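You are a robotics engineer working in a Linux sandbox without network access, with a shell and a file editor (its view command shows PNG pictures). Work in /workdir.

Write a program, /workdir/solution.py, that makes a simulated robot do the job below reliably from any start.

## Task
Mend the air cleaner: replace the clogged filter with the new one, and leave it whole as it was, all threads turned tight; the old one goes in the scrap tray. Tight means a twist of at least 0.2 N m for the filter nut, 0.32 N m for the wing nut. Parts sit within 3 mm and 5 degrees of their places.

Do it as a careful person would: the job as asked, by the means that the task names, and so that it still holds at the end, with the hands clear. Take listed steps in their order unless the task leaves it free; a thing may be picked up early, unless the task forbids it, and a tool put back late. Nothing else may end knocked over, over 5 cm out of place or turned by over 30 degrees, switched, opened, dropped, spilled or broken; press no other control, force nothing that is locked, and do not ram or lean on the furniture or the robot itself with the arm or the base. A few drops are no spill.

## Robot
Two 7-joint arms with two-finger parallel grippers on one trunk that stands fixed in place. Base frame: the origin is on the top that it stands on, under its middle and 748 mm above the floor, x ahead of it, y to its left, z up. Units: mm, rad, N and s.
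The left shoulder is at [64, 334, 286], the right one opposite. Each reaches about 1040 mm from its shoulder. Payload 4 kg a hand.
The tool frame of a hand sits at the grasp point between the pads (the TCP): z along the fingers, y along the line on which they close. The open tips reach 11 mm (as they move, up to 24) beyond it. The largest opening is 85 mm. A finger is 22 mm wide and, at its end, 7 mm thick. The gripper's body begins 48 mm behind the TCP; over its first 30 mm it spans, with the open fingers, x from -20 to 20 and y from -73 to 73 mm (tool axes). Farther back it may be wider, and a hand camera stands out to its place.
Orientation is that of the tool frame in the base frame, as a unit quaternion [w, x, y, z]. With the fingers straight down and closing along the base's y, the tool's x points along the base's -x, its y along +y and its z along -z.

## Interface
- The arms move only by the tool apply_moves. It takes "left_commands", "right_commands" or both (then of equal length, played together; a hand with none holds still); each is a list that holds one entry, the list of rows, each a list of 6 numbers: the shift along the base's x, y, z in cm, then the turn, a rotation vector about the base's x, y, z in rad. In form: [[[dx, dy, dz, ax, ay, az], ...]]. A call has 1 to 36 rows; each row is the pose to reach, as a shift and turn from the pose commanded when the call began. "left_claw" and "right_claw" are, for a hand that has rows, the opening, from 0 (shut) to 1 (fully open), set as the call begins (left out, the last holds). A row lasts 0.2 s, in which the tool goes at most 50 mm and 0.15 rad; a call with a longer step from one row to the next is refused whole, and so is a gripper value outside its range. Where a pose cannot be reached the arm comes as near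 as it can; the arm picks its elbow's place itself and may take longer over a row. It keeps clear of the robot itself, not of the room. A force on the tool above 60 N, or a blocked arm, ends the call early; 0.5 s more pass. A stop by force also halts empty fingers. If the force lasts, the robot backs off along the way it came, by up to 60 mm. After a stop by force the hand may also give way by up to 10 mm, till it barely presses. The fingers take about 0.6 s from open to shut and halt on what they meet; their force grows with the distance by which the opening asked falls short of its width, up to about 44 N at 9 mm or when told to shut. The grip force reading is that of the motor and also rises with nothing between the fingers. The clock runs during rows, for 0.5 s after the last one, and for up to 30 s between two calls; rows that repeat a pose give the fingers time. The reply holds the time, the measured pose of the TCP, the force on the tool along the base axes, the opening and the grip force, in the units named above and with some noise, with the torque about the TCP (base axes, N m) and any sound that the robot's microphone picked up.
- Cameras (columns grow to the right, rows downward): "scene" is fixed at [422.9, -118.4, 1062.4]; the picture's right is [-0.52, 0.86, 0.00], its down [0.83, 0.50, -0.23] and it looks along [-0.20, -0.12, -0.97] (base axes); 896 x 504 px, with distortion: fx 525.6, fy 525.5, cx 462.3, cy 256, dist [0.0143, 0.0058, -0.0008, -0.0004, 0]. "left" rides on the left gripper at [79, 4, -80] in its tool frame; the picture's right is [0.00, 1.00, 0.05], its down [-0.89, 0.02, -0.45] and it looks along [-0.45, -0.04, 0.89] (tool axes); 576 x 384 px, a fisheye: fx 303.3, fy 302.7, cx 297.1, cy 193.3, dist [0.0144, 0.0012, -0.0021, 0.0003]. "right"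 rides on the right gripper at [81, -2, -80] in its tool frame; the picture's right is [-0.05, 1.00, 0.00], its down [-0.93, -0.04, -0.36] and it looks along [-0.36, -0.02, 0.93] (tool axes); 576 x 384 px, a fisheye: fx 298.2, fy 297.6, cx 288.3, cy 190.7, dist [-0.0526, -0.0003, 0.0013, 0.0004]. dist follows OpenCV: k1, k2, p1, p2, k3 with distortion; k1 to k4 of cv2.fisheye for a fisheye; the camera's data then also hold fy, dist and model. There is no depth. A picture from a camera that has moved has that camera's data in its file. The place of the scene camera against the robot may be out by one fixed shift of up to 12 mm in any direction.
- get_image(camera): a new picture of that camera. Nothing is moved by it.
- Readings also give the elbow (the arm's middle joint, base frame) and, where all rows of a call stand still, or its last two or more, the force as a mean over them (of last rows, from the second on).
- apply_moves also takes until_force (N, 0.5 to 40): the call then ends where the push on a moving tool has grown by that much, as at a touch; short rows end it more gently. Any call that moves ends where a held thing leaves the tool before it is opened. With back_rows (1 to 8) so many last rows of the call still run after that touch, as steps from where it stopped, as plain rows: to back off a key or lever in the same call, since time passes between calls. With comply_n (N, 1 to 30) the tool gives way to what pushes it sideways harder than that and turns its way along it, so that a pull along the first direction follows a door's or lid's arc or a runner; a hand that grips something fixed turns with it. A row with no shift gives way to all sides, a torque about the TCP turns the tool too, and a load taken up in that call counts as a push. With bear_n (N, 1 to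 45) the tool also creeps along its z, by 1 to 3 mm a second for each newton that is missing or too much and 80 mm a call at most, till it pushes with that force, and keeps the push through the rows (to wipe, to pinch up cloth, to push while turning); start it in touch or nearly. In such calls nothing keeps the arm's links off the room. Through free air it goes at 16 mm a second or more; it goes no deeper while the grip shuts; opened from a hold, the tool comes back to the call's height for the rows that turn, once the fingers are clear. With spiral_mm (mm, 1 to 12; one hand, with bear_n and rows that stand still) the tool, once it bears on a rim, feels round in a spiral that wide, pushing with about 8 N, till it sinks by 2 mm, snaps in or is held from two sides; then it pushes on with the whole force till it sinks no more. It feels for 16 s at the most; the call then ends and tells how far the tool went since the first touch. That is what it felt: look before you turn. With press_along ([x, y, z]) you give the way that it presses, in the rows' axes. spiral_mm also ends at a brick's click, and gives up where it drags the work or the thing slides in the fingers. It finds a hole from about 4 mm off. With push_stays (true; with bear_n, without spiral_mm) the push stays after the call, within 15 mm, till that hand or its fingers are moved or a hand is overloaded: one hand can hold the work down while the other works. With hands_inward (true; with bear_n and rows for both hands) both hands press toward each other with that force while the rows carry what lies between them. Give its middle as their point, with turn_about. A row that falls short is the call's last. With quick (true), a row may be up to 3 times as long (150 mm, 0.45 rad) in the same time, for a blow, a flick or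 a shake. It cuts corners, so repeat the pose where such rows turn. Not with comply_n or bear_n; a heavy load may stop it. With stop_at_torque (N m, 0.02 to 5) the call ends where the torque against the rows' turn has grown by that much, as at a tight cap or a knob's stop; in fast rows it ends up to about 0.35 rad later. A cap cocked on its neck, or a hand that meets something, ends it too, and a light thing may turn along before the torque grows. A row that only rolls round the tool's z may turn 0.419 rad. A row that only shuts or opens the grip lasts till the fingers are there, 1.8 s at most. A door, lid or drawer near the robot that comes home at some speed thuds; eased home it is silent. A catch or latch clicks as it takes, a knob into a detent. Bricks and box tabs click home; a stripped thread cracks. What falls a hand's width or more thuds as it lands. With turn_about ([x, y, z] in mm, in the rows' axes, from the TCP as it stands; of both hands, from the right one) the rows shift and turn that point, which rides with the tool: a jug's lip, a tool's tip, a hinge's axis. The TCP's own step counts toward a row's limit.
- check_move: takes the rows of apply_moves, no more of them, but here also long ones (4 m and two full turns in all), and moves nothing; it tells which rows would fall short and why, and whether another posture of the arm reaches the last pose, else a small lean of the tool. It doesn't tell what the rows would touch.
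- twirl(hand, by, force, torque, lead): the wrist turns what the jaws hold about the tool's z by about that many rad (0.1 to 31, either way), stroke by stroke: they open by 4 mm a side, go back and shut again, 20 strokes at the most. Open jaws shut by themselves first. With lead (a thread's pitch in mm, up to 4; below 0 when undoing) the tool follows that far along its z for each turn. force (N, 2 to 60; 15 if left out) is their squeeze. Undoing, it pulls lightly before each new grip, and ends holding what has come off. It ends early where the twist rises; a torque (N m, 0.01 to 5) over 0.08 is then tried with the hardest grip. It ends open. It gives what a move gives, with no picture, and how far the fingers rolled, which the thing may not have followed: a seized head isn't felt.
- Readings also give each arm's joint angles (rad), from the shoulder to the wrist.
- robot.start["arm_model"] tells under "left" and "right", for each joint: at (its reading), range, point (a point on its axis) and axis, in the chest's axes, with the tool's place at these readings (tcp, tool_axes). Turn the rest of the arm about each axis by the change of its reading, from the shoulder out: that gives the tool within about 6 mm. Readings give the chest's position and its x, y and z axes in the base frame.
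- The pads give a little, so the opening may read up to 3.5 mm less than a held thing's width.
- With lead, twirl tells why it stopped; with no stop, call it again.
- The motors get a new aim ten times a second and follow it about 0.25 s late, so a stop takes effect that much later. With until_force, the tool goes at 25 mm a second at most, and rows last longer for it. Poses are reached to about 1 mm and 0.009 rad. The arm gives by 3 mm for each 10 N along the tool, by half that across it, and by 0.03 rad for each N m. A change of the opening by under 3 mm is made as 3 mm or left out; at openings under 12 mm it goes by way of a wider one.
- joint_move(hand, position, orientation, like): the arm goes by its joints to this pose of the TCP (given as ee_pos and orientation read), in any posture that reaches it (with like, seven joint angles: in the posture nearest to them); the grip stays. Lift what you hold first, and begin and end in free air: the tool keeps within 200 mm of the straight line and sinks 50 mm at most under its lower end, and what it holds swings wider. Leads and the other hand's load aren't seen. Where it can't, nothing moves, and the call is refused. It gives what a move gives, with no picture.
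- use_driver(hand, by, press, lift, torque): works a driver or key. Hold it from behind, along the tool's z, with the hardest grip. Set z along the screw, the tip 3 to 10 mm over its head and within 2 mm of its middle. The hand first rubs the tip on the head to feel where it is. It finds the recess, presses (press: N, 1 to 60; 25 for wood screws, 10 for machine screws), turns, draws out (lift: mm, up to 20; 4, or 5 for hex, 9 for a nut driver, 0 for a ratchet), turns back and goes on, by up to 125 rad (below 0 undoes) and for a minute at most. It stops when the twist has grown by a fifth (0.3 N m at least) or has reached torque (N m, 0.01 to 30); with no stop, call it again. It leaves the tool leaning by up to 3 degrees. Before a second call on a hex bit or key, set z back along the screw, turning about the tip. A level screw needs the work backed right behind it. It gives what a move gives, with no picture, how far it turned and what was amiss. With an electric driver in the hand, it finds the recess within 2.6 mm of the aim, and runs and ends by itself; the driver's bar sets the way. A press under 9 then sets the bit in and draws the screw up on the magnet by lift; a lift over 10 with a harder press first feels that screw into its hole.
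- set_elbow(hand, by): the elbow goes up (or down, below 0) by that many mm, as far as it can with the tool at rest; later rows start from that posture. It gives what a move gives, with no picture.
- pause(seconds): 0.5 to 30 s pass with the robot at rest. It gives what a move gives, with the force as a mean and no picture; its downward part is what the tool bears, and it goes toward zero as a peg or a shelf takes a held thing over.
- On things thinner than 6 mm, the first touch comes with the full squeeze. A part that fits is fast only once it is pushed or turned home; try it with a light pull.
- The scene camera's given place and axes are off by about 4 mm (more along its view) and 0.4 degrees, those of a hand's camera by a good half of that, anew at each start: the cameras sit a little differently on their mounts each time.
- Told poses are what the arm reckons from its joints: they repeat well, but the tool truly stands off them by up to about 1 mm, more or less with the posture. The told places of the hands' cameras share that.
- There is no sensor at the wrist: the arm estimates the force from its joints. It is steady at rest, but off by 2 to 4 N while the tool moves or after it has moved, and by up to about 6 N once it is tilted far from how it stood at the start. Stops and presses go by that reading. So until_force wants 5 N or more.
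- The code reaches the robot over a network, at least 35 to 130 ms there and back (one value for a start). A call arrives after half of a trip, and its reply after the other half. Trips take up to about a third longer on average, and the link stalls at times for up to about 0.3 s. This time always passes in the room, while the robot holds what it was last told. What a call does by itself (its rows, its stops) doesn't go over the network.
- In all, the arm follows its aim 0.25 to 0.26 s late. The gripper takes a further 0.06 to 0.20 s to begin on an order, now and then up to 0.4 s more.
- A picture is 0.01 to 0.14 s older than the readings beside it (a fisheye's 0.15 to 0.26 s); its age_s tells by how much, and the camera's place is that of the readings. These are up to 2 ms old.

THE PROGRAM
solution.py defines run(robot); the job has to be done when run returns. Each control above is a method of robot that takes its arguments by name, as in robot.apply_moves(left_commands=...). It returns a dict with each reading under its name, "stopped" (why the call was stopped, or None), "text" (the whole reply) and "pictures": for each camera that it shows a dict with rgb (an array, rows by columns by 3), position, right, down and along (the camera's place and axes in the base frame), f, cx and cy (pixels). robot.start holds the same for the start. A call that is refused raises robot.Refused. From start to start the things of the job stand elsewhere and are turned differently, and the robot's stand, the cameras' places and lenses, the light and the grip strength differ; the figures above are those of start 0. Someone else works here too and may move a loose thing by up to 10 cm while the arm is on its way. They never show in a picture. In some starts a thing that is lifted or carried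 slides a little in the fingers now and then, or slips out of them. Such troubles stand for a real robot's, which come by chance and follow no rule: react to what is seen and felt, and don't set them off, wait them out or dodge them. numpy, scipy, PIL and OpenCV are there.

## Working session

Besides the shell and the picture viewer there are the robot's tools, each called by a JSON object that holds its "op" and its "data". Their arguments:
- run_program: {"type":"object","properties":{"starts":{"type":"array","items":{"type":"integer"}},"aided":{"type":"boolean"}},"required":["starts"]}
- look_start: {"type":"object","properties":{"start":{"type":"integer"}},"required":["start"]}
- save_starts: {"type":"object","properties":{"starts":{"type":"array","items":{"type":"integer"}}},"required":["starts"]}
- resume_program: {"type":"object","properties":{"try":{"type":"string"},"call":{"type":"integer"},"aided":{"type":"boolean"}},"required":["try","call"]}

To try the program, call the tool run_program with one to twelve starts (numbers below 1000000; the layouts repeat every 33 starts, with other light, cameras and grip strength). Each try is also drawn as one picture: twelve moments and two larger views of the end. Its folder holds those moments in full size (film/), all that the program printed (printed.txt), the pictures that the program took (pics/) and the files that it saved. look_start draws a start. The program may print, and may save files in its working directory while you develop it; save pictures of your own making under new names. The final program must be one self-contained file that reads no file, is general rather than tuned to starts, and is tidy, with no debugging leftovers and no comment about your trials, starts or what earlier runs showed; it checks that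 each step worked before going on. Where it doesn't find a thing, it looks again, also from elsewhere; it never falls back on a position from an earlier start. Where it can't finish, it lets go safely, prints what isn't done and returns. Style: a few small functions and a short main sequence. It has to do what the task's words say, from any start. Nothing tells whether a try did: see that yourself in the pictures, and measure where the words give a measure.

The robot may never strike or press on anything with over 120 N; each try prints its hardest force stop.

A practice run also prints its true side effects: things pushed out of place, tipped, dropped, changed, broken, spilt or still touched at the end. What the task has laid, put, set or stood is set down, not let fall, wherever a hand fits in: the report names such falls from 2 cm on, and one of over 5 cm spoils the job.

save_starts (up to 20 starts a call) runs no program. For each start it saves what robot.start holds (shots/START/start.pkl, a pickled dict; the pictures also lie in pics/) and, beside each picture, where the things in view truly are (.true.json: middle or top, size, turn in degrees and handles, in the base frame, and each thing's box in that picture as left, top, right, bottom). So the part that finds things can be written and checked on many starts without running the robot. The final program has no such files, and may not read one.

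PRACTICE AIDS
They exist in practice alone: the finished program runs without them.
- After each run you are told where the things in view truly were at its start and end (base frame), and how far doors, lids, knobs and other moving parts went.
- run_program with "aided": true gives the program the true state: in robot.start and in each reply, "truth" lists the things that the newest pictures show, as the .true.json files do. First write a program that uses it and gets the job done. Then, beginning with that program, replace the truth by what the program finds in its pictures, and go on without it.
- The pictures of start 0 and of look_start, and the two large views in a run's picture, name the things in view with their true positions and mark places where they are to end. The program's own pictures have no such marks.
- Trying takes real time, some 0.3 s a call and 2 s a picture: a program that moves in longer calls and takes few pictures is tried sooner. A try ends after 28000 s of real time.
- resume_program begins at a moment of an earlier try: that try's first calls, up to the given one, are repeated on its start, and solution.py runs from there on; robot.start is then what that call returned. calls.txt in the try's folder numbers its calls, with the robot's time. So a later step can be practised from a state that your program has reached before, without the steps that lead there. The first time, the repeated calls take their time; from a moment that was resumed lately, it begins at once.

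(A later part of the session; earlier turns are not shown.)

{"op": "run_program", "data": {"starts": [7001,7002,7003,7004,7005,7006,7007,7008,7009,7010,7011,7012]}}

```text
start 7001: the program ran to its end; ended at 978 s after 491 calls; force stops 0; side effects: none; picture: runs/070_start7001/film.png
truly, at the start (base frame, mm): new filter middle [252.0, 529.0, 29.0], turned -31.0 degrees; filter cover middle [141.0, 217.0, 94.0], turned -90.0 degrees; wing nut middle [141.0, 217.0, 151.0], turned -90.0 degrees; cleaner scrap top [179.0, -128.0, 3.0], turned -104.0 degrees; leaflet middle [397.0, 247.0, 141.0], turned -88.0 degrees; scrap tray middle [179.0, -128.0, 16.0], turned -104.0 degrees
truly, at the end (base frame, mm): new filter middle [141.0, 218.0, 77.0], turned 92.0 degrees; filter cover middle [142.0, 218.0, 94.0], turned -90.0 degrees; wing nut middle [141.0, 217.0, 151.0], turned 16.0 degrees; clogged filter middle [179.0, -129.0, 33.0], turned -21.0 degrees; cleaner scrap top [179.0, -128.0, 3.0], turned -104.0 degrees
scrap: the clogged filter slipped out of the hand

start 7002: the program ran to its end; ended at 949 s after 495 calls; force stops 0; side effects: none; picture: runs/070_start7002/film.png
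truly, at the start (base frame, mm): new filter middle [244.0, 138.0, 25.0], turned -133.0 degrees; filter cover middle [138.0, -96.0, 94.0], turned -84.0 degrees; wing nut middle [138.0, -96.0, 155.0], turned -84.0 degrees; cleaner scrap top [301.0, -349.0, -4.0], turned -59.0 degrees; leaflet middle [512.0, -82.0, 131.0], turned -85.0 degrees; scrap tray middle [301.0, -349.0, 9.0], turned -59.0 degrees
truly, at the end (base frame, mm): filter cover middle [137.0, -97.0, 94.0], turned -47.0 degrees; wing nut middle [138.0, -96.0, 155.0], turned 60.0 degrees; clogged filter middle [301.0, -348.0, 28.0], turned -141.0 degrees
scrap: the clogged filter slipped out of the hand
put_on: the filter cover slipped out of the hand

start 7003: the program ran to its end; ended at 932 s after 482 calls; force stops 0; side effects: none; picture: runs/070_start7003/film.png
truly, at the start (base frame, mm): new filter middle [260.0, 57.0, 23.0], turned 34.0 degrees; filter cover middle [139.0, 106.0, 86.0], turned -95.0 degrees; wing nut middle [139.0, 106.0, 141.0], turned 8.0 degrees; cleaner scrap top [242.0, -79.0, -2.0], turned -95.0 degrees; leaflet middle [477.0, 154.0, 125.0], turned -97.0 degrees; scrap tray middle [242.0, -79.0, 12.0], turned -95.0 degrees
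truly, at the end (base frame, mm): new filter middle [138.0, 106.0, 70.0], turned -30.0 degrees; filter cover middle [139.0, 106.0, 86.0], turned -96.0 degrees; wing nut middle [139.0, 106.0, 141.0], turned -51.0 degrees; clogged filter middle [242.0, -77.0, 27.0], turned -45.0 degrees; cleaner scrap top [242.0, -79.0, -2.0], turned -95.0 degrees
put_on: the wing nut slipped out of the hand

start 7004: the program ran to its end; ended at 967 s after 476 calls; force stops 0; side effects: none; picture: runs/070_start7004/film.png
truly, at the start (base frame, mm): new filter middle [119.0, 229.0, 32.0], turned 70.0 degrees; filter cover middle [149.0, 120.0, 102.0], turned -94.0 degrees; wing nut middle [149.0, 120.0, 165.0], turned -127.0 degrees; cleaner scrap top [90.0, -156.0, 4.0], turned -90.0 degrees; leaflet middle [442.0, -17.0, 132.0], turned -91.0 degrees
truly, at the end (base frame, mm): new filter middle [149.0, 120.0, 84.0], turned 89.0 degrees; filter cover middle [149.0, 121.0, 102.0], turned 110.0 degrees; filter nut middle [149.0, 120.0, 125.0], turned -27.0 degrees; wing nut middle [149.0, 120.0, 163.0], turned -64.0 degrees; clogged filter middle [89.0, -157.0, 36.0], turned -53.0 degrees; cleaner scrap top [90.0, -156.0, 4.0], turned -90.0 degrees
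put_aside: the filter cover slipped out of the hand

start 7005: the program ran to its end; ended at 1000 s after 558 calls; force stops 0; side effects: none; picture: runs/070_start7005/film.png
truly, at the start (base frame, mm): new filter middle [308.0, -555.0, 22.0], turned 14.0 degrees; filter cover middle [208.0, -257.0, 82.0], turned 85.0 degrees; wing nut middle [208.0, -257.0, 136.0], turned 85.0 degrees; cleaner scrap top [152.0, 67.0, -2.0], turned 86.0 degrees
truly, at the end (base frame, mm): filter cover middle [207.0, -257.0, 82.0], turned 86.0 degrees; wing nut middle [208.0, -257.0, 136.0], turned 150.0 degrees; clogged filter middle [150.0, 66.0, 26.0], turned 52.0 degrees; cleaner scrap top [152.0, 67.0, -2.0], turned 86.0 degrees

start 7006: the program ran to its end; ended at 913 s after 485 calls; force stops 0; side effects: none; picture: runs/070_start7006/film.png
truly, at the start (base frame, mm): new filter middle [258.0, 236.0, 24.0], turned -46.0 degrees; filter cover middle [149.0, 67.0, 86.0], turned -84.0 degrees; wing nut middle [149.0, 67.0, 141.0], turned 79.0 degrees; cleaner scrap top [282.0, -182.0, -1.0], turned -57.0 degrees; leaflet middle [454.0, 193.0, 134.0], turned -102.0 degrees; scrap tray middle [282.0, -182.0, 12.0], turned -57.0 degrees
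truly, at the end (base frame, mm): new filter middle [149.0, 67.0, 70.0], turned -117.0 degrees; filter cover middle [149.0, 68.0, 86.0], turned -80.0 degrees; filter nut middle [149.0, 67.0, 106.0], turned 26.0 degrees; wing nut middle [149.0, 67.0, 140.0], turned -39.0 degrees; clogged filter middle [282.0, -181.0, 28.0], turned -51.0 degrees

start 7007: the program ran to its end; ended at 975 s after 806 calls; force stops 0; side effects: none; picture: runs/070_start7007/film.png
truly, at the start (base frame, mm): new filter middle [65.0, -205.0, 28.0], turned -153.0 degrees; filter cover middle [179.0, -138.0, 93.0], turned 93.0 degrees; wing nut middle [179.0, -138.0, 151.0], turned 93.0 degrees; cleaner scrap top [134.0, 109.0, 2.0], turned 104.0 degrees
truly, at the end (base frame, mm): filter cover middle [179.0, -139.0, 93.0], turned 94.0 degrees; wing nut middle [179.0, -138.0, 151.0], turned -156.0 degrees; clogged filter middle [132.0, 112.0, 32.0], turned 65.0 degrees; cleaner scrap top [135.0, 109.0, 2.0], turned 104.0 degrees
put_on: the left arm stopped: out of reach
put_on: the left arm has no way to where it has to go
put_on: the left arm stopped: out of reach
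put_on: the left arm has no way to where it has to go
put_on: the left arm has no way to where it has to go
put_on: the left arm has no way to where it has to go
put_on: the left arm has no way to where it has to go
put_on: the left arm has no way to where it has to go
put_on: the left arm has no way to where it has to go
put_on: the left arm has no way to where it has to go
put_on: the left arm has no way to where it has to go

start 7008: the program ran to its end; ended at 836 s after 427 calls; force stops 0; side effects: none; picture: runs/070_start7008/film.png
truly, at the start (base frame, mm): new filter middle [271.0, -296.0, 19.0], turned -105.0 degrees; filter cover middle [175.0, -137.0, 79.0], turned 95.0 degrees; wing nut middle [175.0, -137.0, 135.0], turned 76.0 degrees; cleaner scrap top [160.0, 86.0, -5.0], turned 94.0 degrees
truly, at the end (base frame, mm): filter cover middle [175.0, -138.0, 79.0], turned 95.0 degrees; wing nut middle [175.0, -137.0, 133.0], turned 162.0 degrees; clogged filter middle [158.0, 86.0, 23.0], turned 74.0 degrees; cleaner scrap top [160.0, 86.0, -5.0], turned 94.0 degrees

start 7009: the program ran to its end; ended at 968 s after 528 calls; force stops 0; side effects: none; picture: runs/070_start7009/film.png
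truly, at the start (base frame, mm): new filter middle [160.0, -202.0, 25.0], turned 81.0 degrees; filter cover middle [165.0, 140.0, 89.0], turned 86.0 degrees; wing nut middle [165.0, 140.0, 145.0], turned 122.0 degrees; cleaner scrap top [262.0, 389.0, 1.0], turned 61.0 degrees; scrap tray middle [262.0, 389.0, 15.0], turned 61.0 degrees
truly, at the end (base frame, mm): new filter middle [165.0, 141.0, 72.0], turned 45.0 degrees; filter cover middle [165.0, 140.0, 89.0], turned 85.0 degrees; filter nut middle [165.0, 140.0, 109.0], turned -134.0 degrees; wing nut middle [165.0, 140.0, 144.0], turned -162.0 degrees; clogged filter middle [260.0, 391.0, 30.0], turned -154.0 degrees

start 7010: the program ran to its end; ended at 929 s after 457 calls; force stops 0; side effects: none; picture: runs/070_start7010/film.png
truly, at the start (base frame, mm): new filter middle [200.0, 264.0, 25.0], turned -14.0 degrees; filter cover middle [146.0, 132.0, 88.0], turned -86.0 degrees; wing nut middle [146.0, 132.0, 144.0], turned -86.0 degrees; cleaner scrap top [172.0, -117.0, -1.0], turned -58.0 degrees; leaflet middle [435.0, 158.0, 128.0], turned -96.0 degrees
truly, at the end (base frame, mm): new filter middle [146.0, 132.0, 72.0], turned -91.0 degrees; filter cover middle [147.0, 133.0, 88.0], turned -86.0 degrees; filter nut middle [146.0, 132.0, 109.0], turned 151.0 degrees; wing nut middle [146.0, 132.0, 144.0], turned -47.0 degrees; clogged filter middle [172.0, -116.0, 28.0], turned -64.0 degrees

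start 7011: the program ran to its end; ended at 955 s after 478 calls; force stops 0; side effects: none; picture: runs/070_start7011/film.png
truly, at the start (base frame, mm): new filter middle [104.0, 94.0, 26.0], turned 52.0 degrees; filter cover middle [152.0, -53.0, 90.0], turned -86.0 degrees; wing nut middle [152.0, -53.0, 146.0], turned 64.0 degrees; cleaner scrap top [307.0, -319.0, 1.0], turned -102.0 degrees; leaflet middle [464.0, 48.0, 139.0], turned -84.0 degrees; scrap tray middle [307.0, -319.0, 15.0], turned -102.0 degrees
truly, at the end (base frame, mm): filter cover middle [151.0, -54.0, 90.0], turned -83.0 degrees; wing nut middle [152.0, -53.0, 145.0], turned 44.0 degrees; clogged filter middle [306.0, -319.0, 30.0], turned -99.0 degrees
scrap: the clogged filter slipped out of the hand

start 7012: the program ran to its end; ended at 948 s after 496 calls; force stops 0; side effects: none; picture: runs/070_start7012/film.png
truly, at the start (base frame, mm): new filter middle [202.0, 10.0, 29.0], turned 179.0 degrees; filter cover middle [205.0, 305.0, 99.0], turned 96.0 degrees; wing nut middle [205.0, 305.0, 160.0], turned 3.0 degrees; cleaner scrap top [158.0, 614.0, 1.0], turned 124.0 degrees
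truly, at the end (base frame, mm): new filter middle [205.0, 305.0, 80.0], turned 111.0 degrees; filter cover middle [207.0, 305.0, 99.0], turned 95.0 degrees; filter nut middle [205.0, 305.0, 121.0], turned 93.0 degrees; wing nut middle [205.0, 305.0, 160.0], turned -164.0 degrees; clogged filter middle [158.0, 614.0, 33.0], turned -83.0 degrees; scrap tray middle [159.0, 614.0, 15.0], turned 124.0 degrees
```

```bash
cd /workdir; cmp solution.py final_067.py && echo same; ls runs | tail -5; ls runs/070* | head -40; wc -l src/*
```

```text
same
070_start7008
070_start7009
070_start7010
070_start7011
070_start7012
runs/070_start7001:
calls.txt
film
film.png
pics
printed.txt
solution.py

runs/070_start7002:
calls.txt
film
film.png
pics
printed.txt
solution.py

runs/070_start7003:
calls.txt
film
film.png
pics
printed.txt
solution.py

runs/070_start7004:
calls.txt
film
film.png
pics
printed.txt
solution.py

runs/070_start7005:
calls.txt
film
film.png
pics
printed.txt
solution.py

    135 src/1_head.py
    174 src/2_arm.py
    274 src/3_vision.py
    629 src/4_job.py
     62 src/9_debug.py
      0 src/old
   1274 totalwc: src/old: Is a directory
```

```bash
cd /workdir; cat src/1_head* src/2_arm*
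```

```text
"""Replace the air cleaner's clogged filter.

Units are mm, rad, N and N m. The pose of a hand is [x, y, z, yaw, lean]: the yaw is the heading of
the tool's x, the lean a turn about the line on which the fingers close. The pose of a part is
[x, y, z, yaw, tilt, roll]: its middle, the heading and angle of its tilt, and a turn about its axis.
"""
import re
from collections import namedtuple
from contextlib import suppress
from itertools import product

import cv2
import numpy as np
from numpy.linalg import norm
from scipy import ndimage
from scipy.spatial.distance import cdist
from scipy.spatial.transform import Rotation

TRIES = 12
STROKES = 36
PITCH = 1.0
STUD_HEIGHT = 151.5
TOOL_LENGTH = 309.5
SHOULDER_HEIGHT = 286.0
ROBOT_HEIGHT = 600.0
CRAMPED = 295.0                 # with the wrist nearer to the arm's foot, the shoulder may turn over
TRAY_FLOOR = 4.0
STEEP, TALLEST = 1.9, 315.0     # unknown things are taken to rise from their edges at this slope, to this height
THREAD = 8.0                    # how far above its seat a nut meets the thread
HOVER = 45.0                    # how far from a part the hand stands to look at it
CLEARLY, BARELY = 0.42, 0.3     # shares of a part's edges that have to show
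LYING = np.pi / 2
COMFORTS = (0, -20, -45)        # least merits of a hand's pose: at ease, then more and more cramped
LEANS = (0, 0.2, -0.2, 0.4, -0.4, 0.6, -0.6)
TURN_OVER = (0.6, -0.92)        # leans at which a fallen part is taken and set down again
TWISTS = np.linspace(-1.8, 1.8, 19)
LOOKOUTS = np.array([(x, y) for x in (200, 340) for y in (-560, -280, 0, 280, 560)])

CELL = 5
BENCH_GRID = np.dstack(np.mgrid[-200:600:CELL, -850:850:CELL]).astype(float)
BENCH_MIDDLE = (abs(BENCH_GRID - [140, 0]) < [150, 500]).all(-1)

# The robot's trunk as upright cylinders (x, y, radius, top); the open hand with its camera as
# discs in the tool frame (x, y, z, radius).
TRUNK = [(0, 0, 55, 130), (55, 0, 35, 130), (-25, 0, 35, ROBOT_HEIGHT)]
HAND = np.array([(0, side * y, z, radius) for side in (1, -1)
                 for y, z, radius in ((35, 18, 12), (45, 10, 12), (54, -15, 20))]
                + [(70, 0, -55, 35), (0, 0, -75, 48), (0, 0, -150, 48), (0, 0, -230, 48), (0, 0, -310, 55)])

# Outlines (radius, z) at nominal size, from the lower hole round the outside to the upper one.
COVER = [(38, 0), (41, 0), (41, 62.8), (23.5, 75), (22.4, 94), (4, 94)]
FILTER = [(13, 0), (28, 0), (28, 5), (28, 55), (28, 60), (4.6, 60)]
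NUT = [(4.6, 0), (7.5, 0), (7.5, 3.5), (13.1, 3.5), (13.1, 16), (4.6, 16)]
HUB = [(4.8, 0), (8.8, 0), (8.8, 16.4), (3.5, 16.4)]
TRAY = [(88, 0), (88, 36)]

# Pairs of blocks: half thickness, inner and outer distance from the axis, bottom, top.
WINGS = (3.1, 9, 21.8, 3.5, 20)
OPEN_PADS = (10.8, 42.6, 49.3, 0, 35.5)

# A way to hold a part: how good it is, the hand's pose, and the lean at which to set the part down.
Hold = namedtuple('Hold', 'merit arm pose end_lean')

# A part in pictures: how likely it is all in all, the share of its edges that show, and its pose.
Sighting = namedtuple('Sighting', 'merit score pose')

# A colour, as the logarithms of red over green, of green over blue, and of red.
Tone = namedtuple('Tone', 'red yellow light')


class Trouble(Exception):
    """A step did not work."""


def likeliest(choices):
    return max(choices, key=lambda choice: choice.merit)


def wrap(angle, period=2 * np.pi):
    return (angle + period / 2) % period - period / 2


def heading(angle):
    return np.stack([np.cos(angle), np.sin(angle)], -1)


def attitude(yaw, lean, askew=0):
    return Rotation.from_euler('ZYX', [yaw, lean, np.pi + askew])


def at_height(pose, z):
    return np.r_[pose[:2], z, pose[3:]]


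def drawn_back(pose, distance):
    yaw, lean = pose[3:]
    return pose + distance * np.array([np.sin(lean) * np.cos(yaw), np.sin(lean) * np.sin(yaw), np.cos(lean), 0, 0])


def alike(pose, other, yaw):
    return (abs(pose - other) < [12, 12, 12, yaw, 0.1]).all()


def crosswise(pose, yaw):
    return abs(wrap(yaw - pose[3], np.pi)) > np.pi / 4


def tip_depth(opening, lean=0):
    """How far the fingertips reach below the TCP."""
    return (24 - (opening - 10) ** 2 / 440) * np.cos(lean) + 11 * abs(np.sin(lean))


def opening_for(width):
    return float(np.clip(width + 26, 56, 85))


def distances(xy):
    return norm(BENCH_GRID - xy[:2], axis=-1)


def within(xy, distance):
    return distances(xy) < distance


def value_at(cells, poses):
    """What a map over BENCH_GRID holds at the places of the poses."""
    return ndimage.map_coordinates(cells, ((poses[:, :2] - BENCH_GRID[0, 0]) / CELL).T, order=0, mode='nearest')


def spaced(path, step, rate=0.14):
    """Poses along a path after its first, at most a step and a turn of rate apart."""
    ways = np.diff(path, axis=0)
    clock = np.r_[0, np.cumsum(np.maximum(norm(ways[:, :3], axis=1) / step, norm(ways[:, 3:], axis=1) / rate))]
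    ticks = np.linspace(0, clock[-1], int(clock[-1]) + 2)[1:]
    return list(np.transpose([np.interp(ticks, clock, column) for column in np.transpose(path)]))
class Arm:
    """One arm. It keeps track of the commanded pose, to which all rows are relative."""

    def __init__(self, robot, side):
        self.robot, self.side, self.reply = robot, side, robot.start
        self.foot = np.array(robot.start['arm_model'][side]['point'][0][:2])
        self.outward = np.sign(self.foot[1])
        self.camera_errors = []  # tool frame
        self.bench_tone = None   # as this hand's camera shows it
        self.load = None         # the part in the fingers
        self.cargo = None        # points of that part, tool frame
        self.hold = None         # how it was taken
        self.barred = []         # poses that could not be reached, or were of no use
        self.parked = False
        self.sync()

    def read(self, name):
        return np.array(self.reply[f'{self.side}_{name}'])

    def bearing(self, xy):
        return np.arctan2(xy[1] - self.foot[1], xy[0] - self.foot[0])

    @property
    def turn(self):
        return Rotation.from_quat(np.roll(self.read('orientation'), -1))

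    @property
    def pose(self):
        """The measured pose; the wrist joint tells which full turn the yaw is in."""
        point = self.read('ee_pos')
        yaw, lean, _ = self.turn.as_euler('ZYX')
        rough = self.bearing(point) - self.outward * self.read('joint angles')[6]
        return np.r_[point, rough + wrap(yaw - rough), lean]

    def sync(self):
        self.aim, self.askew = self.pose, wrap(self.turn.as_euler('ZYX')[2] - np.pi)

    def reaches(self, pose):
        stretch = norm(drawn_back(pose, TOOL_LENGTH)[:3] - [*self.foot, SHOULDER_HEIGHT])
        return 255 < stretch < 710 and not any(alike(pose, barred, 0.3) for barred in self.barred)

    def rows(self, poses):
        rows, askew, back = [], self.askew, attitude(*self.aim[3:], self.askew).inv()
        for pose in poses:
            askew -= np.clip(askew, -0.04, 0.04)
            turn = (attitude(*pose[3:], askew) * back).as_rotvec()
            if abs(turn[2] - (pose[3] - self.aim[3])) > np.pi:
                turn *= 1 - 2 * np.pi / norm(turn)
            rows.append(np.r_[(pose[:3] - self.aim[:3]) / 10, turn].tolist())
        return {f'{self.side}_commands': [rows]}

    def count_reachable(self, poses):
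        """How many of the poses the arm can go through, one after the other."""
        short = re.search(r'row (\d+)', self.robot.check_move(**self.rows(poses))['text'])
        return int(short[1]) - 1 if short else len(poses)

    def play(self, poses, opening=None, **options):
        """Go through the poses. True if a touch or a twist that was asked for ended the move."""
        if len(poses) > 36:
            return self.play(poses[:36], opening, **options) or self.play(poses[36:], **options)
        if opening is not None:
            options[f'{self.side}_claw'] = opening / 85
            self.load = None
        self.reply = self.robot.apply_moves(**self.rows(poses), **options)
        self.aim, self.askew = np.array(poses[-1]), 0
        stop = self.reply['stopped'] or ('out of reach' if 'out of reach' in self.reply['text'] else '')
        if "row's line" in stop:
            self.aim[2] = self.pose[2]
        elif stop or 'bear_n' in options:
            self.sync()
        if self.load and ('left the tool' in stop or not self.load.fills(self.read('grip_width'))):
            part = self.load
            if not part.on_stud:
                part.lose(self.aim)
            self.play([self.aim], opening=opening_for(part.waist))
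            raise Trouble(f'the {part.name} slipped out of the hand')
        if stop and 'asked' not in stop and 'spiral_mm' not in options:
            raise Trouble(f'the {self.side} arm stopped: {stop}')
        return bool(stop)

    def line(self, pose, step=20, rate=0.14, wait=0, **options):
        return self.play([self.aim] * wait + spaced([self.aim, pose], step, rate), **options)

    def to_height(self, z, **options):
        return self.line(at_height(self.aim, z), **options)

    def touch(self, z):
        """Feel the way to a height. True if something was met."""
        return self.to_height(z, step=max(4, abs(z - self.aim[2]) / 30), until_force=7)

    def align(self, pose, **options):
        """Come to rest in free air, then move over the pose with what error was left taken out."""
        self.play([self.aim], **options)
        self.sync()
        self.line(at_height(pose, self.aim[2]))

    def routes(self, pose):
        """Paths to a pose, round the arm's foot, straight or bent; the hand turns all along, first, last, or both."""
        ends = np.array([self.aim, pose])
        berth = max(CRAMPED + 10, pose[2])  # wider when high up
        radius = np.minimum(np.linspace(*norm(ends[:, :2] - self.foot, axis=1), 22), berth)
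        upright = np.c_[self.bearing(ends.T), [0, 0]]
        attitudes = [ends[:, 3:], ends[[1, 1], 3:], ends[[0, 0], 3:], upright, 0 * upright]
        for bend, on_the_way in product((0, -70, 70), attitudes):
            path = np.linspace(*np.c_[ends[:, :3], on_the_way], 24)
            x, y = path[1:-1, :2].T
            least = self.foot[0] + np.sqrt(np.maximum(radius ** 2 - (y - self.foot[1]) ** 2, 0))
            x[:] = np.maximum(x + bend * np.sin(np.linspace(0.15, 3, 22)), least)
            yield np.r_[np.linspace(self.aim, path[0], 5), path[1:-1], np.linspace(path[-1], pose, 5)]

    def unwind(self):
        """If the shoulder or the wrist has turned over, bring it round again, high above the bench."""
        joints = self.read('joint angles')
        if (joints[1] > 0 or abs(joints[2]) < 1) and abs(joints[4]) < 1.8:
            return
        for yaw in sorted((0.9, -0.9), key=lambda yaw: abs(self.bearing(self.aim) + self.outward / 2 - yaw)):
            with suppress(Trouble, self.robot.Refused):
                self.to_height(max(self.aim[2], 360))
                self.reply = self.robot.joint_move(
                    hand=self.side, position=np.r_[self.foot + 320 * heading(yaw), 380].tolist(),
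                    orientation=np.roll(attitude(yaw, 0).as_quat(), 1).tolist(),
                    like=[float(-self.outward * yaw), 0.02, 0, 1.6, 0, 1.5, 0])
                return self.sync()

    def grasp(self, part):
        """Shut the fingers; whatever ends their move, their opening tells whether they hold the part."""
        with suppress(Trouble):
            self.play([self.aim], opening=0)
        if not part.fills(self.read('grip_width')):
            part.lose(self.aim)
            self.release()
            raise Trouble(f'the fingers did not get the {part.name}')
        self.load, part.lost, part.missed = part, False, []

    def carry(self, hold):
        """From now on the load goes with the hand."""
        self.hold, self.load.on_stud = hold, False
        self.cargo = self.turn.inv().apply(self.load.points() - self.pose[:3])

    def regrasp(self, part, pose):
        """Open, turn back to a pose, and take hold of the part again."""
        self.line(pose, rate=0.35, wait=2, opening=opening_for(part.waist))
        self.grasp(part)

    def release(self):
        """Open the fingers and draw the hand back."""
        self.play([self.aim], opening=opening_for(self.read('grip_width')))
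        self.line(drawn_back(self.aim, HOVER))

    def feel_top(self, expected, margin):
        """The height of the surface under the fingertips."""
        depth = tip_depth(self.read('grip_width'))
        self.to_height(expected + depth + margin)
        if not self.touch(expected + depth - margin):
            raise Trouble('nothing was felt where a surface should be')
        top = self.pose[2] - depth
        self.to_height(self.aim[2] + 30)
        return top

    def load_is_free(self):
        """Pull lightly at the held nut, to feel whether a thread holds it."""
        before = self.pose[2]
        self.to_height(before + 4)
        return self.pose[2] > before + 2.5

    def look(self):
        """Open the hand and take a picture; the finger pads in it show where the camera truly sits."""
        self.play([self.aim], opening=85)
        view = View(self.robot.get_image(camera=self.side)['pictures'][self.side], self.bench_tone)
        if self.bench_tone is None:
            self.bench_tone = view.bench_tone
        self.camera_errors.append(self.turn.inv().apply(camera_error(view, self.pose)))
        view.eye -= self.turn.apply(np.median(self.camera_errors, 0))
        return view
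```

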